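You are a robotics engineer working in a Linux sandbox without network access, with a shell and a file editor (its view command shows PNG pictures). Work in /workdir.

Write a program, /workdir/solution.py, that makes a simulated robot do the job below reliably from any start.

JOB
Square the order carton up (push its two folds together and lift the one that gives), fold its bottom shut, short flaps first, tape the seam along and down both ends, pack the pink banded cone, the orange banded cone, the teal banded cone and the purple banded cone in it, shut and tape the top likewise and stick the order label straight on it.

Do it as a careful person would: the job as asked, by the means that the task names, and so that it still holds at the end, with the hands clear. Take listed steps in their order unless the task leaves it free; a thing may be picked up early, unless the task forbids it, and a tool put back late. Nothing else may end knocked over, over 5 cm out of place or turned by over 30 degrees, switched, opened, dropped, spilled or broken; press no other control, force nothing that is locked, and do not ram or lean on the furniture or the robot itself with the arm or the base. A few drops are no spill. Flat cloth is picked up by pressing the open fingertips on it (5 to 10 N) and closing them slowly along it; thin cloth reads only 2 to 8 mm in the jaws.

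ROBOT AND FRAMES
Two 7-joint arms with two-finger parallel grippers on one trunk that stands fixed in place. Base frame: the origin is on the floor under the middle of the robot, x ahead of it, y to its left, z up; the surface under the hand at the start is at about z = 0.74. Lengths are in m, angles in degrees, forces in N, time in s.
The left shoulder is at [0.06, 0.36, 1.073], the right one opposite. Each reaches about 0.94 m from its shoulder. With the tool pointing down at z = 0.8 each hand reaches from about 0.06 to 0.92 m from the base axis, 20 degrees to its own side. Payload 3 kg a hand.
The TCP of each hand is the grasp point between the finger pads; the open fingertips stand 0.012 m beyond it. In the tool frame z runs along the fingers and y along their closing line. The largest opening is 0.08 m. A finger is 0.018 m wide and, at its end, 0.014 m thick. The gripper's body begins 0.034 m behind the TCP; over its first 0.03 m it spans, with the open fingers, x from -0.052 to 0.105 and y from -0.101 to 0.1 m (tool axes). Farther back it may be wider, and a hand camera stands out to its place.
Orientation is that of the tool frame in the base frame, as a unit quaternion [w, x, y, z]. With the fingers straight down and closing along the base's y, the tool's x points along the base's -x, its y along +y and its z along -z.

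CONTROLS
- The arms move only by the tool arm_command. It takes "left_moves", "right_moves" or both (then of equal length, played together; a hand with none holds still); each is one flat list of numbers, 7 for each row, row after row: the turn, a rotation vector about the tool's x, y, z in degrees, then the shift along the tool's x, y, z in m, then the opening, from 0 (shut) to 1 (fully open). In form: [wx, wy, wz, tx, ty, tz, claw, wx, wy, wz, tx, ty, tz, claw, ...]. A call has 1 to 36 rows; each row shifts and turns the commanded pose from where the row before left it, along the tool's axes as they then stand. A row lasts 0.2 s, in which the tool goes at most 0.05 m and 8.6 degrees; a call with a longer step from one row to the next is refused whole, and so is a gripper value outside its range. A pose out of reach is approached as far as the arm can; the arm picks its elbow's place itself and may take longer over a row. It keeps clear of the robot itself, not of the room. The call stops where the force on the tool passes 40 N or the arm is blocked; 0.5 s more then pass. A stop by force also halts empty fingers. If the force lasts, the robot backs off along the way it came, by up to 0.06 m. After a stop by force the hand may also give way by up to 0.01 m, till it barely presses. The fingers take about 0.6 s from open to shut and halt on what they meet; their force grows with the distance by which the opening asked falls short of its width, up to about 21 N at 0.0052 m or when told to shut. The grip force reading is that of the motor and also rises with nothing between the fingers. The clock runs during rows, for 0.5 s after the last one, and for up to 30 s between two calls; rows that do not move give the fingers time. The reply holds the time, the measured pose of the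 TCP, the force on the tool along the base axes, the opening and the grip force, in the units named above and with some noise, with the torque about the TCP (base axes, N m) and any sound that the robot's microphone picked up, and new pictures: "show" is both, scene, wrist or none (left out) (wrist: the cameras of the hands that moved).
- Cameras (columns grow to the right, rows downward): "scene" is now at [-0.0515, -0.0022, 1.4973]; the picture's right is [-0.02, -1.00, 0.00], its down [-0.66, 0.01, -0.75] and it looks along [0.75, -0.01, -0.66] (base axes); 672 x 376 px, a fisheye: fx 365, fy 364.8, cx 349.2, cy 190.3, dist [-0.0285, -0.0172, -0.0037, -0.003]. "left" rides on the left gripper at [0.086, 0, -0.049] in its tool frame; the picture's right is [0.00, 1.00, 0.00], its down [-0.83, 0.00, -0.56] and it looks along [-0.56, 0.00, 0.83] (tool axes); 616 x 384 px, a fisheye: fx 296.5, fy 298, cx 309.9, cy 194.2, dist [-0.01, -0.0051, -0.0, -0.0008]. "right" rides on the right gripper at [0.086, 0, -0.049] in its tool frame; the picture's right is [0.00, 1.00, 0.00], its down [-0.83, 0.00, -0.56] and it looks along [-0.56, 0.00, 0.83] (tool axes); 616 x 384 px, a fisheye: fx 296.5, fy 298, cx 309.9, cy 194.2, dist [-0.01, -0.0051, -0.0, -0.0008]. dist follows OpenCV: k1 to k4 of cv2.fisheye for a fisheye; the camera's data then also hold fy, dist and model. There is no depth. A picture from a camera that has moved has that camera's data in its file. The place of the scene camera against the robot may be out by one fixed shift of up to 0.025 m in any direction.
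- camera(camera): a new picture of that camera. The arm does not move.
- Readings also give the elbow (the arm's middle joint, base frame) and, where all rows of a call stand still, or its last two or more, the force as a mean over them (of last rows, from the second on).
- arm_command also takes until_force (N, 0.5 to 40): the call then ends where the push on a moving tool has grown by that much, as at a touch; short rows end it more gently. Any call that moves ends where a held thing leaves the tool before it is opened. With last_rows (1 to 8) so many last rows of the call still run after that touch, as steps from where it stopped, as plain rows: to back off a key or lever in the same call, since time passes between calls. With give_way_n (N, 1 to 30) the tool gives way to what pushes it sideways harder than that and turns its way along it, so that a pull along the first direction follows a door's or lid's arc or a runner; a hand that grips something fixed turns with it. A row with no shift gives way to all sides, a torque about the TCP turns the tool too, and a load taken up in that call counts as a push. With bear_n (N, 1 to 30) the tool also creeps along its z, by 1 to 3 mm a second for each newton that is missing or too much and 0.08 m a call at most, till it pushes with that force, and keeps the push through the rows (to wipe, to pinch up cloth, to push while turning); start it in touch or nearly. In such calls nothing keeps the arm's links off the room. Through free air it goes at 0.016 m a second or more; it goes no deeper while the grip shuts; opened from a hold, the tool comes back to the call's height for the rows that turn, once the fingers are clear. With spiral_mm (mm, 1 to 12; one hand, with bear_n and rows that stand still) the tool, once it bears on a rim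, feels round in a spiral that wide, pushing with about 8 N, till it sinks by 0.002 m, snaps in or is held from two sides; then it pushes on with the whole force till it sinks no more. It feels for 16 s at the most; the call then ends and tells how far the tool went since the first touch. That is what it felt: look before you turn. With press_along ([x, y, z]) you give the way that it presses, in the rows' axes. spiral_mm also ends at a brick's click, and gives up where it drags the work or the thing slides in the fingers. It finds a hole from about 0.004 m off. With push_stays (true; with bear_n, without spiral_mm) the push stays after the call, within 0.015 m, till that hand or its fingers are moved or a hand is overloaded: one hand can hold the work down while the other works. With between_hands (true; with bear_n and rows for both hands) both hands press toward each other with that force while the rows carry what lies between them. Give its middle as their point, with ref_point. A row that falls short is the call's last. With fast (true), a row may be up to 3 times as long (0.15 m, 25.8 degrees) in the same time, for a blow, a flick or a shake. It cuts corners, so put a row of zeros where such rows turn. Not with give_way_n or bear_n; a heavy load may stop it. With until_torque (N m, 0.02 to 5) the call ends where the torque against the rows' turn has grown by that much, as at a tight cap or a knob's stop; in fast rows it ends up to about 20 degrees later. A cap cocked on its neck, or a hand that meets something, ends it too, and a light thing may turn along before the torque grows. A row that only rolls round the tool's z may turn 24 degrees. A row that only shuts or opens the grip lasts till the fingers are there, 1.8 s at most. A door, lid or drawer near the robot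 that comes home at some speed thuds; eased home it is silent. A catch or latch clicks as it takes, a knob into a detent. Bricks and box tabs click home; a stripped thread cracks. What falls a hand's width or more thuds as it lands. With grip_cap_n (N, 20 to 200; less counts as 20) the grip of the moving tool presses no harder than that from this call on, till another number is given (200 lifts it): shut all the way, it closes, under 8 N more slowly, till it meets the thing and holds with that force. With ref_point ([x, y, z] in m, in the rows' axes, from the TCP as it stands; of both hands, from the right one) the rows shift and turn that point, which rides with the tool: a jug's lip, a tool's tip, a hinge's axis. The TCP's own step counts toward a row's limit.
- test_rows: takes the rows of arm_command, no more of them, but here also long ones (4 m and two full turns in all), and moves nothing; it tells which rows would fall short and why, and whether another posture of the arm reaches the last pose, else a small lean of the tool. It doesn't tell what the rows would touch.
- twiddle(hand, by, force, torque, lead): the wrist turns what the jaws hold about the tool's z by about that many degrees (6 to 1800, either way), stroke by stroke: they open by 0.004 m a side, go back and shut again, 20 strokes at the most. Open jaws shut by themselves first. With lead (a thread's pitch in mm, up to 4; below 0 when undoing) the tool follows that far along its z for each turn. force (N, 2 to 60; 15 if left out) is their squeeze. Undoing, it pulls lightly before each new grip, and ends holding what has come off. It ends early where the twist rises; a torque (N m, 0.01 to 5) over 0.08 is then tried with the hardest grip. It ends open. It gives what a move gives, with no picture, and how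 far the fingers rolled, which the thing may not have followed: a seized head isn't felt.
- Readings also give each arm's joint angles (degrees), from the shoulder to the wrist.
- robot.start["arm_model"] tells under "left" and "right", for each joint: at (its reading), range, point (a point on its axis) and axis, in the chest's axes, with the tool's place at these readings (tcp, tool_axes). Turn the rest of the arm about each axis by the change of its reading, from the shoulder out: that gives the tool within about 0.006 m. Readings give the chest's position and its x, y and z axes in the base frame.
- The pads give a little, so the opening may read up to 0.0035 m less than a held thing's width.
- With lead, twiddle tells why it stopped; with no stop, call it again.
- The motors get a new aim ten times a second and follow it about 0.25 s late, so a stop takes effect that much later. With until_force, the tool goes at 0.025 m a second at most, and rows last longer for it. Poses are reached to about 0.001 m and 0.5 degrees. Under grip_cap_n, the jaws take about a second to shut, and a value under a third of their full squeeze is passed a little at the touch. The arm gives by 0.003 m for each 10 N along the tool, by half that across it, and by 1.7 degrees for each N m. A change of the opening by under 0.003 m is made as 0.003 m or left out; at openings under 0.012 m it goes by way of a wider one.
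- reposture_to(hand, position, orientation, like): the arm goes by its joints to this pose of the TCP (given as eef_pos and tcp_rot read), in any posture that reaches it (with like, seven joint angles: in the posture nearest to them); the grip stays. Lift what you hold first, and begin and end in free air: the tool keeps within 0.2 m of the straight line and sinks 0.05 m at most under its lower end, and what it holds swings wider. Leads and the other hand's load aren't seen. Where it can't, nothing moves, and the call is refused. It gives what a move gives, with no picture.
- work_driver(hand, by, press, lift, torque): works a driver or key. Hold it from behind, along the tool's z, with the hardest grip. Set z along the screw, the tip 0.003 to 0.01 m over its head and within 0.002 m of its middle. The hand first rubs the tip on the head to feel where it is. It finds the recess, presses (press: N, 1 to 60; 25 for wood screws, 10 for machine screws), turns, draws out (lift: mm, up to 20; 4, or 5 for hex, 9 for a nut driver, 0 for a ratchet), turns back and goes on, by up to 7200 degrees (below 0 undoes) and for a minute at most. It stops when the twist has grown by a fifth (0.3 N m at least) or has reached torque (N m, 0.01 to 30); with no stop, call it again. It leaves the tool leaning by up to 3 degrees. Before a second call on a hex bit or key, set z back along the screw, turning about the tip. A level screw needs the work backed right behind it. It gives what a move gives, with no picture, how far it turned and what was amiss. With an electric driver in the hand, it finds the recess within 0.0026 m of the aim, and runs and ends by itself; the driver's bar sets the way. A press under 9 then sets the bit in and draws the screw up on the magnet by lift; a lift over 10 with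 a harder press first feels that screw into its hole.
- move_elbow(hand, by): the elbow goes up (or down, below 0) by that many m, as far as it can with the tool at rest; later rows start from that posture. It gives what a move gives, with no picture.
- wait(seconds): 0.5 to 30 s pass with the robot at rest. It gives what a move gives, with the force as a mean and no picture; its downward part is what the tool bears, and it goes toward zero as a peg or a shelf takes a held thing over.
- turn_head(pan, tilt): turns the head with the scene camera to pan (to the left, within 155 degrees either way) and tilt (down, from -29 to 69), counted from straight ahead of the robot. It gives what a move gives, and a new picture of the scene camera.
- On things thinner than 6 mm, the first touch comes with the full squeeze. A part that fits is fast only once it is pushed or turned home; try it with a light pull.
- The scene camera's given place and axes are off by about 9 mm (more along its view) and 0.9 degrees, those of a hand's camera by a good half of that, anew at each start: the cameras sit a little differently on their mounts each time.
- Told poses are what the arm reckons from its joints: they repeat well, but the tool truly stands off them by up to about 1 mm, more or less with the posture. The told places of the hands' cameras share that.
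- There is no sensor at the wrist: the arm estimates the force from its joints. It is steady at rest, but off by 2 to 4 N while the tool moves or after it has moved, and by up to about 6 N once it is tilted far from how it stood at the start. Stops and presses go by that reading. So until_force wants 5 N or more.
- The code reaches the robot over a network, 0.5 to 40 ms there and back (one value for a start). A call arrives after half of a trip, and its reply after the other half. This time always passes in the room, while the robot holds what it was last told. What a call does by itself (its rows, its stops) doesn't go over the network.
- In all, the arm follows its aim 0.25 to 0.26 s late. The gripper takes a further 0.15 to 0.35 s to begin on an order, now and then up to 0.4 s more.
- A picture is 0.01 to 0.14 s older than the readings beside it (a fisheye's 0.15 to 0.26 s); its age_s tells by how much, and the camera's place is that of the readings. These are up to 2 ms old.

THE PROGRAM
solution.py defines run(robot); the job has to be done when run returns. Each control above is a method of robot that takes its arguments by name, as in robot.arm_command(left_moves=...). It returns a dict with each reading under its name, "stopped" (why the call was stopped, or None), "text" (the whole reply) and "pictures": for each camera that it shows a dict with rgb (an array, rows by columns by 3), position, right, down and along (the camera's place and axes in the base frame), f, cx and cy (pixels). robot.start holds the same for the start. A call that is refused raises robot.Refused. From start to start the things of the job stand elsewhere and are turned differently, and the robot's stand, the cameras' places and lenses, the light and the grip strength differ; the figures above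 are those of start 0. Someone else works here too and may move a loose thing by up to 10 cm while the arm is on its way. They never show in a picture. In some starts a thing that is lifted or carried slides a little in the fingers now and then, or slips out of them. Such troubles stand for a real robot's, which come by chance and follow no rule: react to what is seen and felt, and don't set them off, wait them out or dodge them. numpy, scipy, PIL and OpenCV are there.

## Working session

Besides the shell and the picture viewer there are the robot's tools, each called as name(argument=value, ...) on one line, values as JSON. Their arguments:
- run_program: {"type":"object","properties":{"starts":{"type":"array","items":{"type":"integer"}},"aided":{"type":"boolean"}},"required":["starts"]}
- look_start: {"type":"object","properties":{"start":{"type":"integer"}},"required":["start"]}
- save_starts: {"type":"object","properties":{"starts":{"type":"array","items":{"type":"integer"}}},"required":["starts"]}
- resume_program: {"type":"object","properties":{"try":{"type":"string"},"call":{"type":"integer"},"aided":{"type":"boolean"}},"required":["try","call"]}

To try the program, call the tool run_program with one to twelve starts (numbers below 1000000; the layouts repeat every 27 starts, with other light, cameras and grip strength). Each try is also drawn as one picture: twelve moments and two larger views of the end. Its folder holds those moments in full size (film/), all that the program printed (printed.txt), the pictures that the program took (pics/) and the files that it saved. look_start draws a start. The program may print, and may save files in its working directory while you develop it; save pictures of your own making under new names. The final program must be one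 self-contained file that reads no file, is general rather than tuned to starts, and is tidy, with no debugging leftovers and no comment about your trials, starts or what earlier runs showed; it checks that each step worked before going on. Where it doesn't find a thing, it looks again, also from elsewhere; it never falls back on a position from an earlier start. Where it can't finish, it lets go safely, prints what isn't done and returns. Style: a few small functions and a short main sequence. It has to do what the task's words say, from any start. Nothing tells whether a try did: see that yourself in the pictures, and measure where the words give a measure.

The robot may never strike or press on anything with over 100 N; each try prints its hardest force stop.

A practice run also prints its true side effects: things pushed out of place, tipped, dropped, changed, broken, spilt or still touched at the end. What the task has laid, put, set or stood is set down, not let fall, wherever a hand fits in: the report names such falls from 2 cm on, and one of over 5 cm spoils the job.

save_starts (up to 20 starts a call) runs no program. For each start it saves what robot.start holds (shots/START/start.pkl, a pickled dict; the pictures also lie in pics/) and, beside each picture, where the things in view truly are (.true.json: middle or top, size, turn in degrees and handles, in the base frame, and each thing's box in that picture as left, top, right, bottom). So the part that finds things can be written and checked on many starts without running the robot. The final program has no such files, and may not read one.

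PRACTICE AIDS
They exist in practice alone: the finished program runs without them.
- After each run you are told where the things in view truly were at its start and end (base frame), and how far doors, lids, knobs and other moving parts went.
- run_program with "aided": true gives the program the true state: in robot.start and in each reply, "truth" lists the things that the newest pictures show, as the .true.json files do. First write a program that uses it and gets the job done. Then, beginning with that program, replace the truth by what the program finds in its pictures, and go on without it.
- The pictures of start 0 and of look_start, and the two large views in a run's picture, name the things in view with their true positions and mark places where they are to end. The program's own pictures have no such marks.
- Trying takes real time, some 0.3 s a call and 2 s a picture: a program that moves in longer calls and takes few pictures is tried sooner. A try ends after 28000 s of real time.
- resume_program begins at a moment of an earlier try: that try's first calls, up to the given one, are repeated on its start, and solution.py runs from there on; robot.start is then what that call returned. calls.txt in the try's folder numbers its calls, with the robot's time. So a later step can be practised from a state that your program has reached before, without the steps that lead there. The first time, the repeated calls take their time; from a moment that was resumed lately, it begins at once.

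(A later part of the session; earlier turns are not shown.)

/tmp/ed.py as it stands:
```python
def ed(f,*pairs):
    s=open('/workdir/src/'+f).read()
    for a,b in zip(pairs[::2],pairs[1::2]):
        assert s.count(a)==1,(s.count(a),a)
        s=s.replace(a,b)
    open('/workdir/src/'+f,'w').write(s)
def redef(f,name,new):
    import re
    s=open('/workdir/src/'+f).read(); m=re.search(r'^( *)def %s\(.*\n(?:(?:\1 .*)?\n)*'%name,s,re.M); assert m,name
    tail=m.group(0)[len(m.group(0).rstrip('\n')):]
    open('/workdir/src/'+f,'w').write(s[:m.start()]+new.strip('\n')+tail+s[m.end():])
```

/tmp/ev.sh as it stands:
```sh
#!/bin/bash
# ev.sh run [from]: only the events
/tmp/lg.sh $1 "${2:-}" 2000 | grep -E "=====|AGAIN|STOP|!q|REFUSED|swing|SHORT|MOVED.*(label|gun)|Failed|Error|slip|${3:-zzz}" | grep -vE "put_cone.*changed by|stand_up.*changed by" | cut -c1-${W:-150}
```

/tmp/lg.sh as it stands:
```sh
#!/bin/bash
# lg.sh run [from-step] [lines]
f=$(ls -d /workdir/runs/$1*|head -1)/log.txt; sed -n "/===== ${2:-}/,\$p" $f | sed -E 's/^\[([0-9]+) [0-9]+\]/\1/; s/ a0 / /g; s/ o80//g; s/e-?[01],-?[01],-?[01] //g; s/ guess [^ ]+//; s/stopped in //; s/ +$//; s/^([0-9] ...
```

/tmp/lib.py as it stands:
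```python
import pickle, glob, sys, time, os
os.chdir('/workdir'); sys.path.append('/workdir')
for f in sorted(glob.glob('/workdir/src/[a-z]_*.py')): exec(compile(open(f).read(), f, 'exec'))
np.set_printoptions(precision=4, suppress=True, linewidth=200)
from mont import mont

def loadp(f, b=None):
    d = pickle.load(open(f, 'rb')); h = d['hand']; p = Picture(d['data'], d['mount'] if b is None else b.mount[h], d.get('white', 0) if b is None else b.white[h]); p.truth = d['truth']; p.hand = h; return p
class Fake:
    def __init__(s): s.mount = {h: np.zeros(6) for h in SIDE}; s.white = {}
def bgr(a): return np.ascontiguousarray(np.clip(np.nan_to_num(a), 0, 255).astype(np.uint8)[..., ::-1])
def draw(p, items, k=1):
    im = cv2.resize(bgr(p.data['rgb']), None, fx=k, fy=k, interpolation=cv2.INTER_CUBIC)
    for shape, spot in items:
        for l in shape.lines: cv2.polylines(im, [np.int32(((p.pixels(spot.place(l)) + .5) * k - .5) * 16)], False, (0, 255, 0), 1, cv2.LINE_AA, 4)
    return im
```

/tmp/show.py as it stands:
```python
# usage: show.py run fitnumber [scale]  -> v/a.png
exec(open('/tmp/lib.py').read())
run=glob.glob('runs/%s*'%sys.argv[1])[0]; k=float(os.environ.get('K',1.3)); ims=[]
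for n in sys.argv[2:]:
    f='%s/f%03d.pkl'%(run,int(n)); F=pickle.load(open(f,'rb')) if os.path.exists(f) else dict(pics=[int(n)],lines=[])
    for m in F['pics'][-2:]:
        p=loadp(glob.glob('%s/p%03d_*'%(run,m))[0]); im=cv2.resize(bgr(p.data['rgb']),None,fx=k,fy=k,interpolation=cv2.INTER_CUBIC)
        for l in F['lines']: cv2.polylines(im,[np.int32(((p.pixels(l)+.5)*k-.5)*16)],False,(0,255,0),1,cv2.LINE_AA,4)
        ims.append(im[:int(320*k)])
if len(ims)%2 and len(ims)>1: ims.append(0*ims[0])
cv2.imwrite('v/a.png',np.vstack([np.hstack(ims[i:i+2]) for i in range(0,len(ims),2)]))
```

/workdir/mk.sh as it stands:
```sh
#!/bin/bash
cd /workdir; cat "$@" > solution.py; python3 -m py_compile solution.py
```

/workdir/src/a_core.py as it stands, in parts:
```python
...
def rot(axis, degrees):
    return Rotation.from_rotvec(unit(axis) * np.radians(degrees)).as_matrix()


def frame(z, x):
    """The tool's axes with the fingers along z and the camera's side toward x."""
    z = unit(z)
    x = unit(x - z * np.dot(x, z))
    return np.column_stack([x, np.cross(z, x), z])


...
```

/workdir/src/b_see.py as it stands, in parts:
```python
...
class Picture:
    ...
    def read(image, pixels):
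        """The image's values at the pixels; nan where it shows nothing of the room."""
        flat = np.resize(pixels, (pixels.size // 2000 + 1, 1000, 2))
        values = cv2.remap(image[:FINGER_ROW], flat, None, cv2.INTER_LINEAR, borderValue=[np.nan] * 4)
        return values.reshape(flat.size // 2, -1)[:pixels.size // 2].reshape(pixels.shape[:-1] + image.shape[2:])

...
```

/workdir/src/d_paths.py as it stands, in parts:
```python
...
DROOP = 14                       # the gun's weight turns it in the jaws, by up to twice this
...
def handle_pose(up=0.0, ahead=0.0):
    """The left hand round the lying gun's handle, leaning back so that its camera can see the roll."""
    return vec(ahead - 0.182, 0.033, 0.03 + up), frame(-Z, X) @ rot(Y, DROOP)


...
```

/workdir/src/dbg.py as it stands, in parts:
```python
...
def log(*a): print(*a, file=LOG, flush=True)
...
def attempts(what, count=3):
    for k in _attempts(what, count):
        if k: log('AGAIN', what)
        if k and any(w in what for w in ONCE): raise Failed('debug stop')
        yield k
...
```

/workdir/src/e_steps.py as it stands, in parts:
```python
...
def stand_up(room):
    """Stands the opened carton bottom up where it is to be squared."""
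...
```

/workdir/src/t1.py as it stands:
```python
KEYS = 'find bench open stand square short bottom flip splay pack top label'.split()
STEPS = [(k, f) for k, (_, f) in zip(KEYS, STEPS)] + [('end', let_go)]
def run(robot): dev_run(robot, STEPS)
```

```bash
cd /workdir; python3 - <<'E'
exec(open('/tmp/ed.py').read())
ed('d_paths.py','frame(-Z, X) @ rot(Y, DROOP)','frame(-Z, X) @ rot(Y, 8)')
s=open('/tmp/ev.sh').read().replace('grep -vE "put_cone.*changed by|stand_up.*changed by"','grep -vE "(put_cone|flip).*changed by|^=====|^  slip|^[0-9]+ [a-z_/]+ [|][^!S]*$" ').replace('swing|','  swing |')
open('/tmp/ev.sh','w').write(s)
s=open('/workdir/src/dbg.py').read().replace("if k: log('AGAIN', what)","if k > ('could not be slid' in what or 'would not stay' in what or 'brought' in what): log('AGAIN', what)")
open('/workdir/src/dbg.py','w').write(s)
E
./mk.sh src/[a-z]_*.py src/dbg.py src/t1.py
```

```text
(no output)
```

run_program(starts=[145,153,158,150,175], aided=true)

```text
start 145: the program ran to its end; ended at 705 s after 401 calls; force stops 1, the hardest at 40 N; side effects: none; picture: runs/084_start145/film.png
truly, at the start (base frame, m): pink banded cone middle [0.542, -0.283, 0.787], turned 2.0 degrees; order carton inside top [0.455, 0.2, 0.818], turned -79.0 degrees; orange banded cone middle [0.469, -0.262, 0.787], turned 142.0 degrees; teal banded cone middle [0.419, -0.171, 0.787], turned 25.0 degrees; purple banded cone middle [0.653, -0.239, 0.787], turned 153.0 degrees; order label middle [0.564, -0.107, 0.815], turned -87.0 degrees; order carton back wall middle [0.537, 0.063, 0.751], turned to 178.0 degrees (shut 90.0, open 0.0); order carton back top flap middle [0.634, 0.081, 0.751], turned to 0.0 degrees (shut 90.0, open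 0.0); order carton left wall middle [0.503, 0.24, 0.748], turned to 2.0 degrees (shut 90.0, open 0.0); order carton back bottom flap middle [0.439, 0.045, 0.751], turned to 0.0 degrees (shut 90.0, open 0.0); label feeder middle [0.59, -0.106, 0.777], turned -87.0 degrees; order carton front top flap middle [0.606, 0.229, 0.742], turned to 0.0 degrees (shut 90.0, open 0.0); order carton left top flap middle [0.597, 0.258, 0.748], turned to 0.0 degrees (shut 90.0, open 0.0); order carton right bottom flap middle [0.449, 0.016, 0.744], turned to -0.0 degrees (shut 90.0, open 0.0); order carton front bottom flap middle [0.412, 0.192, 0.742], turned to 0.0 degrees (shut 90.0, open 0.0); order carton left bottom flap middle [0.41, 0.222, 0.748], turned to 0.0 degrees (shut 90.0, open 0.0)
truly, at the end (base frame, m): order carton middle [0.504, 0.215, 0.876], turned 178.0 degrees; pink banded cone middle [0.405, -0.47, 0.787], turned 1.0 degrees; order carton inside top [0.502, 0.138, 0.931], turned 178.0 degrees; orange banded cone middle [0.517, -0.47, 0.787], turned 142.0 degrees; teal banded cone middle [0.626, -0.47, 0.787], turned 24.0 degrees; purple banded cone middle [0.557, -0.57, 0.787], turned 153.0 degrees; order label middle [0.564, -0.107, 0.815], turned -87.0 degrees; order carton back wall middle [0.506, 0.061, 0.876], turned to 87.6 degrees (shut 90.0, open 0.0); order carton front bottom flap middle [0.503, 0.177, 0.937], turned to 90.2 degrees (shut 90.0, open 0.0); order carton back bottom flap middle [0.507, 0.099, 0.937], turned to 90.2 degrees (shut 90.0, open 0.0); order carton right bottom flap middle [0.436, 0.142, 0.933], turned to 90.1 degrees (shut 90.0, open 0.0); order carton right wall middle [0.398, 0.141, 0.876], turned to 92.4 degrees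 (shut 90.0, open 0.0); order carton front top flap middle [0.504, 0.214, 0.778], turned to 0.8 degrees (shut 90.0, open 0.0); order carton back top flap middle [0.506, 0.062, 0.778], turned to 0.7 degrees (shut 90.0, open 0.0); order carton left bottom flap middle [0.574, 0.134, 0.933], turned to 90.0 degrees (shut 90.0, open 0.0); order carton right top flap middle [0.399, 0.141, 0.782], turned to 1.2 degrees (shut 90.0, open 0.0)
truly, parts that move: order carton back wall turns from 90 (shut) to 0 (open) degrees: 178 at the start, 45 to 178 on the way, 87.6 at the end; order carton back top flap turns from 90 (shut) to 0 (open) degrees: 0 at the start, -1.1 to 1.5 on the way, 0.7 at the end; order carton left wall turns from 90 (shut) to 0 (open) degrees: 2 at the start, 2 to 135 on the way, 92.4 at the end; order carton back bottom flap turns from 90 (shut) to 0 (open) degrees: 0 at the start, -21.4 to 90.3 on the way, 90.2 at the end; order carton front top flap turns from 90 (shut) to 0 (open) degrees: 0 at the start, 0 to 3.3 on the way, 0.8 at the end; order carton left top flap turns from 90 (shut) to 0 (open) degrees: 0 at the start, -1.4 to 0 on the way, -1.3 at the end; order carton right bottom flap turns from 90 (shut) to 0 (open) degrees: -0 at the start, -0 to 100.3 on the way, 90.1 at the end; order carton front bottom flap turns from 90 (shut) to 0 (open) degrees: 0 at the start, 0 to 90.3 on the way, 90.2 at the end
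FAILED flip Failed('the carton could not be brought to a good place')

start 153: the program ran to its end; ended at 967 s after 544 calls; force stops 4, the hardest at 51 N; side effects: order carton left top is still touched; order carton right top is still touched; teal banded cone was let fall 2 cm into its place; picture: runs/084_start153/film.png
truly, at the start (base frame, m): pink banded cone middle [0.455, -0.083, 0.787], turned 139.0 degrees; order carton inside top [0.402, 0.271, 0.818], turned -93.0 degrees; orange banded cone middle [0.583, -0.242, 0.787], turned -137.0 degrees; teal banded cone middle [0.364, -0.031, 0.787], turned -119.0 degrees; purple banded cone middle [0.369, -0.171, 0.787], turned 125.0 degrees; order label middle [0.599, -0.057, 0.815], turned -85.0 degrees; label feeder middle [0.625, -0.055, 0.777], turned -85.0 degrees; leaflet middle [0.84, 0.234, 0.873], turned -93.0 degrees; order carton left top flap middle [0.554, 0.293, 0.748], turned to 0.0 degrees (shut 90.0, open 0.0); order carton front top flap middle [0.556, 0.262, 0.742], turned to 0.0 degrees (shut 90.0, open 0.0); order carton left wall middle [0.459, 0.298, 0.748], turned to 2.0 degrees (shut 90.0, open 0.0); order carton back top flap middle [0.547, 0.113, 0.751], turned to 0.0 degrees (shut 90.0, open 0.0); red tape gun middle [0.479, 0.473, 0.769], turned 3.0 degrees; order carton right top flap middle [0.541, 0.083, 0.744], turned to -0.0 degrees (shut 90.0, open 0.0); order carton back wall middle [0.448, 0.119, 0.751], turned to 178.0 degrees (shut 90.0, open 0.0); order carton right wall middle [0.446, 0.088, 0.744], turned to 2.0 degrees (shut 90.0, open 0.0)
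truly, at the end (base frame, m): order carton middle [0.398, 0.0, 0.802], turned 3.0 degrees; pink banded cone middle [0.353, -0.044, 0.766], turned 112.0 degrees; order carton inside top [0.402, -0.077, 0.748], turned 3.0 degrees; orange banded cone middle [0.398, -0.103, 0.762], turned -165.0 degrees; teal banded cone middle [0.443, -0.088, 0.795], turned -115.0 degrees; purple banded cone middle [0.387, -0.131, 0.825], turned 135.0 degrees; order label middle [0.599, -0.057, 0.815], turned -85.0 degrees; order carton right top flap middle [0.471, -0.073, 0.851], turned to 101.8 degrees (shut 90.0, open 0.0); order carton left top flap middle [0.333, -0.081, 0.864], turned to 82.5 degrees (shut 90.0, open 0.0); order carton right wall middle [0.509, -0.072, 0.802], turned to 90.1 degrees (shut 90.0, open 0.0); order carton left wall middle [0.295, -0.083, 0.802], turned to 90.1 degrees (shut 90.0, open 0.0); order carton right bottom flap middle [0.47, -0.074, 0.746], turned to 89.9 degrees (shut 90.0, open 0.0); order carton left bottom flap middle [0.333, -0.081, 0.746], turned to 89.9 degrees (shut 90.0, open 0.0); order carton back wall middle [0.406, -0.154, 0.802], turned to 89.9 degrees (shut 90.0, open 0.0); order carton back top flap middle [0.407, -0.183, 0.888], turned to -48.9 degrees (shut 90.0, open 0.0); order carton front top flap middle [0.397, 0.028, 0.888], turned to -48.8 degrees (shut 90.0, open 0.0)
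truly, parts that move: order carton left top flap turns from 90 (shut) to 0 (open) degrees: 0 at the start, -23.8 to 83 on the way, 82.5 at the end; order carton front top flap turns from 90 (shut) to 0 (open) degrees: 0 at the start, -49 to 2.5 on the way, -48.8 at the end; order carton left wall turns from 90 (shut) to 0 (open) degrees: 2 at the start, 2 to 135 on the way, 90.1 at the end; order carton back top flap turns from 90 (shut) to 0 (open) degrees: 0 at the start, -49.1 to 1 on the way, -48.9 at the end; order carton right top flap turns from 90 (shut) to 0 (open) degrees: -0 at the start, -25.3 to 101.8 on the way, 101.8 at the end; order carton back wall turns from 90 (shut) to 0 (open) degrees: 178 at the start, 45 to 178 on the way, 89.9 at the end; order carton right wall turns from 90 (shut) to 0 (open) degrees: 2 at the start, 2 to 135 on the way, 90.1 at the end; order carton left bottom flap turns from 90 (shut) to 0 (open) degrees: 0 at the start, 0 to 101.5 on the way, 89.9 at the end
FAILED top Failed('the short flaps would not stay folded')

start 158: the program ran to its end; ended at 1154 s after 657 calls; force stops 0; side effects: none; picture: runs/084_start158/film.png
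truly, at the start (base frame, m): pink banded cone middle [0.34, -0.103, 0.787], turned -3.0 degrees; order carton inside top [0.404, 0.194, 0.818], turned -84.0 degrees; orange banded cone middle [0.503, -0.168, 0.787], turned 64.0 degrees; teal banded cone middle [0.644, 0.068, 0.787], turned 112.0 degrees; purple banded cone middle [0.49, -0.287, 0.787], turned -40.0 degrees; order label middle [0.618, -0.103, 0.815], turned -112.0 degrees; order carton left top flap middle [0.549, 0.24, 0.748], turned to 0.0 degrees (shut 90.0, open 0.0); order carton front top flap middle [0.556, 0.211, 0.742], turned to 0.0 degrees (shut 90.0, open 0.0); order carton left wall middle [0.455, 0.23, 0.748], turned to 2.0 degrees (shut 90.0, open 0.0); order carton back top flap middle [0.573, 0.062, 0.751], turned to 0.0 degrees (shut 90.0, open 0.0); order carton back wall middle [0.474, 0.051, 0.751], turned to 178.0 degrees (shut 90.0, open 0.0); order carton left bottom flap middle [0.361, 0.22, 0.748], turned to 0.0 degrees (shut 90.0, open 0.0); order carton right wall middle [0.478, 0.021, 0.744], turned to 2.0 degrees (shut 90.0, open 0.0); order carton front bottom flap middle [0.36, 0.19, 0.742], turned to 0.0 degrees (shut 90.0, open 0.0); label feeder middle [0.642, -0.113, 0.777], turned -112.0 degrees; order carton back bottom flap middle [0.376, 0.041, 0.751], turned to 0.0 degrees (shut 90.0, open 0.0)
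truly, at the end (base frame, m): order carton middle [0.403, 0.205, 0.802], turned 0.0 degrees; order label middle [0.401, 0.089, 0.865], turned -91.0 degrees; order carton front top flap middle [0.402, 0.167, 0.863], turned to 90.2 degrees (shut 90.0, open 0.0); order carton right top flap middle [0.468, 0.129, 0.859], turned to 89.9 degrees (shut 90.0, open 0.0); order carton back top flap middle [0.397, 0.089, 0.863], turned to 90.2 degrees (shut 90.0, open 0.0); order carton left top flap middle [0.331, 0.127, 0.859], turned to 89.9 degrees (shut 90.0, open 0.0); order carton right wall middle [0.507, 0.127, 0.802], turned to 91.7 degrees (shut 90.0, open 0.0); order carton back wall middle [0.397, 0.051, 0.802], turned to 88.3 degrees (shut 90.0, open 0.0)
truly, parts that move: order carton left top flap turns from 90 (shut) to 0 (open) degrees: 0 at the start, -22.9 to 90.7 on the way, 89.9 at the end; order carton front top flap turns from 90 (shut) to 0 (open) degrees: 0 at the start, -48.5 to 90.4 on the way, 90.2 at the end; order carton left wall turns from 90 (shut) to 0 (open) degrees: 2 at the start, 2 to 135 on the way, 91.7 at the end; order carton back top flap turns from 90 (shut) to 0 (open) degrees: 0 at the start, -49 to 90.4 on the way, 90.2 at the end; order carton back wall turns from 90 (shut) to 0 (open) degrees: 178 at the start, 45 to 178 on the way, 88.3 at the end; order carton left bottom flap turns from 90 (shut) to 0 (open) degrees: 0 at the start, 0 to 101 on the way, 89.7 at the end; order carton right wall turns from 90 (shut) to 0 (open) degrees: 2 at the start, 2 to 135 on the way, 91.7 at the end; order carton front bottom flap turns from 90 (shut) to 0 (open) degrees: 0 at the start, -1.3 to 90.4 on the way, 90 at the end

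start 150: the program ran to its end; ended at 648 s after 380 calls; force stops 0; side effects: none; picture: runs/084_start150/film.png
truly, at the start (base frame, m): pink banded cone middle [0.478, -0.234, 0.787], turned -130.0 degrees; order carton inside top [0.516, 0.137, 0.818], turned -88.0 degrees; orange banded cone middle [0.562, -0.394, 0.787], turned -152.0 degrees; teal banded cone middle [0.733, -0.346, 0.787], turned 143.0 degrees; purple banded cone middle [0.771, -0.168, 0.787], turned 122.0 degrees; order label middle [0.612, -0.196, 0.815], turned -113.0 degrees; order carton left wall middle [0.569, 0.169, 0.748], turned to 2.0 degrees (shut 90.0, open 0.0); order carton left bottom flap middle [0.474, 0.166, 0.748], turned to 0.0 degrees (shut 90.0, open 0.0); order carton front bottom flap middle [0.472, 0.135, 0.742], turned to 0.0 degrees (shut 90.0, open 0.0); order carton back wall middle [0.576, -0.011, 0.751], turned to 178.0 degrees (shut 90.0, open 0.0); order carton back bottom flap middle [0.477, -0.014, 0.751], turned to 0.0 degrees (shut 90.0, open 0.0); order carton left top flap middle [0.664, 0.173, 0.748], turned to 0.0 degrees (shut 90.0, open 0.0); order carton front top flap middle [0.669, 0.143, 0.742], turned to 0.0 degrees (shut 90.0, open 0.0); order carton right wall middle [0.577, -0.041, 0.744], turned to 2.0 degrees (shut 90.0, open 0.0); order carton right bottom flap middle [0.482, -0.044, 0.744], turned to -0.0 degrees (shut 90.0, open 0.0); order carton back top flap middle [0.675, -0.007, 0.751], turned to 0.0 degrees (shut 90.0, open 0.0)
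truly, at the end (base frame, m): order carton middle [0.549, 0.132, 0.876], turned 179.0 degrees; pink banded cone middle [0.604, -0.5, 0.787], turned -130.0 degrees; order carton inside top [0.548, 0.055, 0.931], turned 179.0 degrees; orange banded cone middle [0.495, -0.48, 0.787], turned -152.0 degrees; teal banded cone middle [0.535, -0.58, 0.787], turned 143.0 degrees; purple banded cone middle [0.714, -0.47, 0.787], turned 122.0 degrees; order label middle [0.612, -0.196, 0.815], turned -113.0 degrees; order carton back wall middle [0.552, -0.022, 0.876], turned to 87.6 degrees (shut 90.0, open 0.0); order carton front bottom flap middle [0.549, 0.093, 0.937], turned to 90.2 degrees (shut 90.0, open 0.0); order carton back bottom flap middle [0.553, 0.016, 0.937], turned to 90.2 degrees (shut 90.0, open 0.0); order carton right bottom flap middle [0.482, 0.058, 0.933], turned to 90.0 degrees (shut 90.0, open 0.0); order carton right wall middle [0.444, 0.057, 0.876], turned to 92.4 degrees (shut 90.0, open 0.0); order carton front top flap middle [0.549, 0.131, 0.778], turned to 0.8 degrees (shut 90.0, open 0.0); order carton back top flap middle [0.552, -0.022, 0.778], turned to 0.1 degrees (shut 90.0, open 0.0); order carton left bottom flap middle [0.62, 0.052, 0.933], turned to 90.1 degrees (shut 90.0, open 0.0); order carton left wall middle [0.658, 0.052, 0.876], turned to 92.4 degrees (shut 90.0, open 0.0)
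truly, parts that move: order carton left wall turns from 90 (shut) to 0 (open) degrees: 2 at the start, 2 to 135 on the way, 92.4 at the end; order carton left bottom flap turns from 90 (shut) to 0 (open) degrees: 0 at the start, 0 to 97.9 on the way, 90.1 at the end; order carton front bottom flap turns from 90 (shut) to 0 (open) degrees: 0 at the start, -1.4 to 90.3 on the way, 90.2 at the end; order carton back wall turns from 90 (shut) to 0 (open) degrees: 178 at the start, 45 to 178 on the way, 87.6 at the end; order carton back bottom flap turns from 90 (shut) to 0 (open) degrees: 0 at the start, -12.6 to 90.4 on the way, 90.2 at the end; order carton left top flap turns from 90 (shut) to 0 (open) degrees: 0 at the start, -1.4 to 0 on the way, -1.2 at the end; order carton front top flap turns from 90 (shut) to 0 (open) degrees: 0 at the start, 0 to 3.5 on the way, 0.8 at the end; order carton right wall turns from 90 (shut) to 0 (open) degrees: 2 at the start, 2 to 135 on the way, 92.4 at the end
FAILED flip Failed('the carton could not be brought to a good place')

start 175: the program ran to its end; ended at 1096 s after 620 calls; force stops 0; side effects: none; picture: runs/084_start175/film.png
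truly, at the start (base frame, m): pink banded cone middle [0.393, -0.251, 0.787], turned -165.0 degrees; order carton inside top [0.549, 0.302, 0.818], turned -100.0 degrees; orange banded cone middle [0.414, -0.073, 0.787], turned 6.0 degrees; teal banded cone middle [0.513, -0.015, 0.787], turned -6.0 degrees; purple banded cone middle [0.552, -0.255, 0.787], turned -31.0 degrees; order label middle [0.619, -0.06, 0.815], turned -99.0 degrees; order carton left wall middle [0.608, 0.322, 0.748], turned to 2.0 degrees (shut 90.0, open 0.0); order carton left bottom flap middle [0.514, 0.339, 0.748], turned to 0.0 degrees (shut 90.0, open 0.0); order carton front bottom flap middle [0.505, 0.31, 0.742], turned to 0.0 degrees (shut 90.0, open 0.0); order carton back wall middle [0.577, 0.145, 0.751], turned to 178.0 degrees (shut 90.0, open 0.0); order carton left top flap middle [0.701, 0.306, 0.748], turned to 0.0 degrees (shut 90.0, open 0.0); order carton back bottom flap middle [0.479, 0.162, 0.751], turned to 0.0 degrees (shut 90.0, open 0.0); label feeder middle [0.645, -0.065, 0.777], turned -99.0 degrees; order carton front top flap middle [0.7, 0.276, 0.742], turned to 0.0 degrees (shut 90.0, open 0.0); red tape gun middle [0.541, 0.491, 0.769], turned 2.0 degrees; order carton right wall middle [0.572, 0.115, 0.744], turned to 2.0 degrees (shut 90.0, open 0.0)
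truly, at the end (base frame, m): order carton middle [0.414, 0.212, 0.802], turned 0.0 degrees; order label middle [0.56, -0.336, 0.74], turned 125.0 degrees; order carton back top flap middle [0.411, 0.097, 0.863], turned to 90.3 degrees (shut 90.0, open 0.0); red tape gun middle [0.542, 0.491, 0.769], turned 2.0 degrees; order carton front top flap middle [0.414, 0.174, 0.863], turned to 90.3 degrees (shut 90.0, open 0.0); order carton right top flap middle [0.481, 0.137, 0.859], turned to 90.7 degrees (shut 90.0, open 0.0); order carton back wall middle [0.411, 0.059, 0.802], turned to 88.7 degrees (shut 90.0, open 0.0)
truly, parts that move: order carton left wall turns from 90 (shut) to 0 (open) degrees: 2 at the start, 2 to 135 on the way, 91.3 at the end; order carton left bottom flap turns from 90 (shut) to 0 (open) degrees: 0 at the start, 0 to 101 on the way, 89.7 at the end; order carton front bottom flap turns from 90 (shut) to 0 (open) degrees: 0 at the start, -1.3 to 90.4 on the way, 90 at the end; order carton back wall turns from 90 (shut) to 0 (open) degrees: 178 at the start, 45 to 178 on the way, 88.7 at the end; order carton left top flap turns from 90 (shut) to 0 (open) degrees: 0 at the start, -23.6 to 92.2 on the way, 90.4 at the end; order carton back bottom flap turns from 90 (shut) to 0 (open) degrees: 0 at the start, -22 to 90.3 on the way, 90 at the end; order carton front top flap turns from 90 (shut) to 0 (open) degrees: 0 at the start, -48.8 to 90.5 on the way, 90.3 at the end; order carton right wall turns from 90 (shut) to 0 (open) degrees: 2 at the start, 2 to 135 on the way, 91.3 at the end
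FAILED label Failed('the label is not to be seen as it should be')
```

```bash
cd /workdir; for s in 145 150; do echo "--- $s"; W=130 /tmp/ev.sh 084_start$s | head; /tmp/lg.sh 084_start$s flip 22; done; echo --- 175; W=130 /tmp/ev.sh 084_start175 | head -12; /tmp/lg.sh 084_start175 label 60 | sed -n '/take_label/,$p' | head -24
```

```text
--- 145
111 open_out/press | l 598,235,754 e7,9,1 a1 F1,0,1 | r 341,-40,758 e-7,-7,-3 a1 F-1,1,1 STOP row 2 (left hand): the force on the 
AGAIN the carton would not open
160 stand_up/swing_up | r 519,85,1003 e1,-1,13 F1,3,1 o3 STOP row 1 (right hand): the force on the tool changed by as muc
351 take_between | l 512,149,917 e-2,12,-1 a1 F-9,26,1 | r 568,-28,919 e7,-14,1 a1 F5,-27,0 !q10,23,16,116,53,50,57
AGAIN the carton could not be brought to a good place
AGAIN the carton could not be brought to a good place
    raise Failed(what)
<run_path>.Failed: the carton could not be brought to a good place
===== flip after call 337
  fit bring/look [46, 47] card 538,61,17.5 a6 c0.99 s0.49 true 539,62,16.8 bbf=90 bw=88 fbf=90 lbf=90 lw=92 rbf=90 rw=92
  plan turn_over/bring 448,135,0.0 cost 0.35 here 62.26
350 take_between | l 504,167,917 F0,0,0 | r 570,-43,918 F-2,-2,-2
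351 take_between | l 512,149,917 e-2,12,-1 a1 F-9,26,1 | r 568,-28,919 e7,-14,1 a1 F5,-27,0 !q10,23,16,116,53,50,57
352 take_between | l 449,228,918 e1,9,1 F0,23,-1 | r 451,42,918 e3,-10,0 a1 F-2,-23,-1
353 shove/unclasp | l 448,249,917 F0,-1,0 | r 448,22,918 F-2,-1,-2
  fit bring/look [48, 49] card 506,135,-0.1 a-12 c0.98 s0.52 true 504,136,0.0 bbf=90 bw=88 fbf=90 lbf=90 lw=92 rbf=90 rw=92
  plan turn_over/bring 454,139,-1.7 cost 0.20 here 1.63
366 take_between | l 505,246,918 F1,0,-1 | r 505,25,918 F-2,0,0
367 take_between | l 508,228,919 e2,13,1 F0,30,0 | r 509,42,917 e4,-14,-1 a1 F-2,-31,0
368 take_between | l 458,232,919 e2,9,1 F2,24,1 | r 454,46,917 e2,-10,0 F-2,-25,-1
369 shove/unclasp | l 457,252,918 F0,0,1 | r 450,26,918 F-3,-1,0
AGAIN the carton could not be brought to a good place
  fit bring/look [50, 51] card 506,136,-1.8 a-14 c0.98 s0.50 true 504,137,-1.7 bbf=90 bw=88 fbf=90 lbf=90 lw=92 rbf=90 rw=92
  plan turn_over/bring 455,139,-1.9 cost 0.19 here 1.11
382 take_between | l 508,247,917 F0,1,1 | r 501,26,918 F-3,-1,-1
383 take_between | l 510,230,919 e2,14,1 a1 F1,28,0 | r 506,44,918 e3,-13,0 F-4,-29,-1
384 take_between | l 458,232,918 e1,10,1 F1,23,-1 | r 454,46,918 e2,-10,0 F-4,-23,0
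385 shove/unclasp | l 458,253,917 F0,-1,1 | r 450,27,918 F-3,-2,0
AGAIN the carton could not be brought to a good place
  fit bring/look [52, 53] card 505,138,-1.7 a15 c0.98 s0.50 true 505,138,-1.7 bbf=90 bw=88 fbf=90 lbf=90 lw=92 rbf=90 rw=92
--- 150
134 stand_up/swing_up | r 580,24,1000 e1,-1,10 F0,-1,2 o3 STOP row 1 (right hand): the force on the tool changed by as muc
  SHORT run_tape/roll left h row 30 (row 30: the arm is stretched; short by 0.004 m and 1.0 degrees)
  SHORT run_tape/roll left h row 2 (row 2: the arm is stretched; short by 0.005 m and 1.0 degrees)
330 take_between | l 542,129,917 e1,13,0 a1 F-5,26,0 | r 578,-54,917 e6,-14,0 F5,-23,-1 !q9,22,14,119,58,48,57
AGAIN the carton could not be brought to a good place
AGAIN the carton could not be brought to a good place
    raise Failed(what)
<run_path>.Failed: the carton could not be brought to a good place
===== flip after call 316
  fit bring/look [42, 43] card 556,38,11.1 a-12 c1.00 s0.44 true 560,39,11.5 bbf=90 bw=88 fbf=90 ftf=2 lbf=90 lw=92 rbf=90 rw=92
  plan turn_over/bring 510,53,1.0 cost 0.20 here 5.27
329 take_between | l 535,147,918 F0,0,1 | r 577,-70,918 F0,3,-1
330 take_between | l 542,129,917 e1,13,0 a1 F-5,26,0 | r 578,-54,917 e6,-14,0 F5,-23,-1 !q9,22,14,119,58,48,57
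331 take_between | l 511,147,918 e2,10,0 a1 F0,21,1 | r 514,-40,916 e3,-10,-1 F0,-18,-2
332 shove/unclasp | l 509,167,917 F0,-1,0 | r 512,-60,917 F1,3,-1
  fit bring/look [44, 45] card 546,53,0.7 a-14 c0.99 s0.45 true 550,54,1.1 bbf=90 bw=88 fbf=90 lbf=90 lw=92 rbf=90 rw=92
  plan turn_over/bring 514,55,0.3 cost 0.15 here 0.72
345 take_between | l 545,164,918 F0,-1,0 | r 547,-57,918 F2,3,-2
346 take_between | l 548,146,919 e3,14,1 F-1,28,-1 | r 551,-40,918 e3,-14,1 F0,-25,0
347 take_between | l 516,148,919 e2,9,1 F0,19,0 | r 516,-39,918 e2,-11,1 F0,-17,-2
348 shove/unclasp | l 513,168,918 F1,0,1 | r 514,-59,918 F0,3,0
AGAIN the carton could not be brought to a good place
  fit bring/look [46, 47] card 547,54,0.1 a-1 c0.99 s0.45 true 550,55,0.6 bbf=90 bw=88 fbf=90 lbf=90 lw=92 rbf=90 rw=92
  plan turn_over/bring 519,55,-1.3 cost 0.15 here 0.71
361 take_between | l 546,164,918 F1,-1,1 | r 547,-56,918 F-1,4,-1
362 take_between | l 549,147,919 e2,14,2 a1 F1,28,1 | r 551,-39,918 e4,-14,1 a1 F0,-26,0
363 take_between | l 523,148,919 e2,10,2 F2,20,1 | r 520,-38,918 e3,-10,1 a1 F0,-18,-2
364 shove/unclasp | l 521,167,918 F1,-1,0 | r 517,-59,918 F1,4,-1
AGAIN the carton could not be brought to a good place
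  fit bring/look [48, 49] card 549,54,-0.9 a20 c0.83 s0.46 true 552,54,-1.1 bbf=90 bw=88 fbf=90 lbf=90 lw=92 rbf=90 rw=92
--- 175
134 stand_up/swing_up | r 521,67,1004 e0,0,14 F-1,0,-4 o3 STOP row 1 (right hand): the force on the tool changed by as muc
AGAIN the label could not be taken
  MOVED take_label/approach order label [619. -60. 815. -99.   0.] [537. -44. 862. -16.  90.]
  MOVED take_label/approach order label [537. -44. 862. -16.  90.] [494.  15. 864.  -6.  76.]
  MOVED approach/look order label [494.  15. 864.  -6.  76.] [ 575. -163. 1135.  176.  101.]
  MOVED approach/look order label [ 575. -163. 1135.  176.  101.] [ 560. -336.  740.  125.    0.]
    raise Failed("the " + name + " is not to be seen as it should be")
<run_path>.Failed: the label is not to be seen as it should be
589 take_label/approach | r 508,-44,922 F2,-1,-1 o32
  fit take_label/approach [79] white slate 618,-62,-9.1 c1.00 s0.81
592 take_label | r 516,-46,822 F1,-1,-1 o32
593 take_label | r 565,-53,822 F0,-1,-1 o32
594 take_label | r 567,-53,831 e1,1,9 a2 F-2,-6,20 o2
595 take_label | r 537,-49,872 F1,-1,-2 o0
596 take_label | r 517,-46,1011 F1,-1,-2 o0
AGAIN the label could not be taken
600 take_label/approach | r 507,-44,921 F2,0,0 o32
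  MOVED take_label/approach order label [619. -60. 815. -99.   0.] [537. -44. 862. -16.  90.]
  fit take_label/approach [80] white slate 577,-4,0.8 c0.83 s0.57
603 take_label/approach | r 464,-6,922 F-1,-1,-2 o32
  MOVED take_label/approach order label [537. -44. 862. -16.  90.] [494.  15. 864.  -6.  76.]
  fit take_label/approach [81] white slate 583,35,-15.6 c0.44 s0.40
  MOVED approach/look order label [494.  15. 864.  -6.  76.] [ 575. -163. 1135.  176.  101.]
  MOVED approach/look order label [ 575. -163. 1135.  176.  101.] [ 560. -336.  740.  125.    0.]
  fit approach/look [82, 83] white slate 815,235,40.8 a90 c0.44 s0.43
  fit approach/look [82, 83, 84] white slate 814,235,40.8 a90 c0.41 s0.41
tick_label
    take_label(room)
    ~~~~~~~~~~^^^^^^
  File "solution.py", line 1405, in take_label
    spot = room.approach("label", "right", lambda spot: spot.pose(path[0]))
  File "solution.py", line 683, in approach
```

```bash
cd /workdir; grep -h -A3 "take_label | r .*o32$" runs/084_start158/log.txt runs/083_start14[27]/log.txt runs/082_start119/log.txt | grep -E "o[0-9] ?$" | cut -c1-90; grep "take_label |" runs/084_start158/log.txt runs/083_start14[27]/log.txt | cut -c1-130; K=1 python3 /tmp/show.py 084_start175 79 80;  echo; W=140 /tmp/ev.sh 084_start153 | head -40
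```

```text
runs/084_start158/log.txt:[628 1103] stick_label/take_label | r 521,-66,832 e-1,0,10 a1 F-1,0,1 o32 STOP stopped in row 3 (right h
runs/084_start158/log.txt:[629 1105] stick_label/take_label | r 568,-84,822 e0,0,0 a0 F-1,-1,0 o32 
runs/084_start158/log.txt:[630 1106] stick_label/take_label | r 568,-84,829 e0,0,7 a1 F-4,-2,22 o3 
runs/084_start158/log.txt:[631 1109] stick_label/take_label | r 541,-74,872 e1,-1,0 a0 F0,1,1 o0 
runs/084_start158/log.txt:[632 1112] stick_label/take_label | r 523,-68,1012 e1,-2,0 a0 F-1,0,0 o0 
runs/083_start142/log.txt:[675 1187] stick_label/take_label | r 681,-333,822 e1,0,0 a0 F0,-1,0 o32 
runs/083_start142/log.txt:[676 1188] stick_label/take_label | r 729,-344,822 e0,0,0 a0 F-1,0,-1 o32 
runs/083_start142/log.txt:[677 1189] stick_label/take_label | r 728,-343,828 e0,1,7 a1 F-6,-2,12 o4 
runs/083_start142/log.txt:[678 1192] stick_label/take_label | r 701,-337,872 e1,0,0 a0 F1,0,-3 o0 
runs/083_start142/log.txt:[679 1196] stick_label/take_label | r 681,-333,1012 e1,0,0 a0 F-2,0,-1 o0 
runs/083_start147/log.txt:[597 1060] stick_label/take_label | r 506,-166,823 e-1,0,1 a0 F-1,2,1 o32 
runs/083_start147/log.txt:[598 1062] stick_label/take_label | r 556,-160,822 e0,-1,0 a0 F0,1,1 o32 
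runs/083_start147/log.txt:[599 1063] stick_label/take_label | r 557,-160,830 e1,-1,8 a2 F-3,-4,20 o3 
runs/083_start147/log.txt:[600 1066] stick_label/take_label | r 526,-163,872 e0,0,0 a0 F0,1,-2 o0 
runs/083_start147/log.txt:[601 1070] stick_label/take_label | r 507,-166,1012 e0,0,0 a0 F0,1,0 o0 

29 put_cone | r 467,-362,935 e-57,108,0 F-1,-1,0 o0 !q10,-11,-11,154,-3,37,2 STOP row 7 (right hand): the held thing left the tool; the comm
AGAIN the purple cone could not be stood aside
  SHORT swing_up/fly right  row 11 (row 11: the arm would meet the other arm; short by 0.01 m and 0.0 degrees)
169 stand_up/swing_up | r 505,75,999 e1,1,9 F-1,-5,0 o3 STOP row 1 (right hand): the force on the tool changed by as muc
502 fold_short | l 513,-90,864 e1,-2,-106 a2 F0,0,5 !q32,34,14,103,-4,50,-61 | r 291,-65,872 e4,1,-98 a4 F1,0,0 !q15,-8,40,164,-7,17,-10 STO
516 fold_short | l 510,-90,862 e2,-1,-108 a2 F-1,-2,5 !q31,34,14,103,-5,49,-60 | r 286,-67,871 e3,2,-99 a4 F-5,-1,0 o79 !q16,-8,39,165,-8,17
AGAIN the short flaps would not stay folded
530 fold_short | l 510,-90,862 e1,-1,-108 a2 F2,0,4 !q31,34,15,103,-6,49,-60 | r 287,-65,871 e3,1,-99 a4 F0,0,0 !q16,-8,38,164,-8,17,-9 STOP
AGAIN the short flaps would not stay folded
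544 fold_short | l 512,-90,861 e1,-1,-109 a2 F-1,-1,9 !q30,34,15,102,-6,50,-60 | r 288,-66,871 e2,0,-99 a5 F-3,-2,1 o79 !q16,-8,38,165,-11,1
    raise Failed(what)
<run_path>.Failed: the short flaps would not stay folded
```

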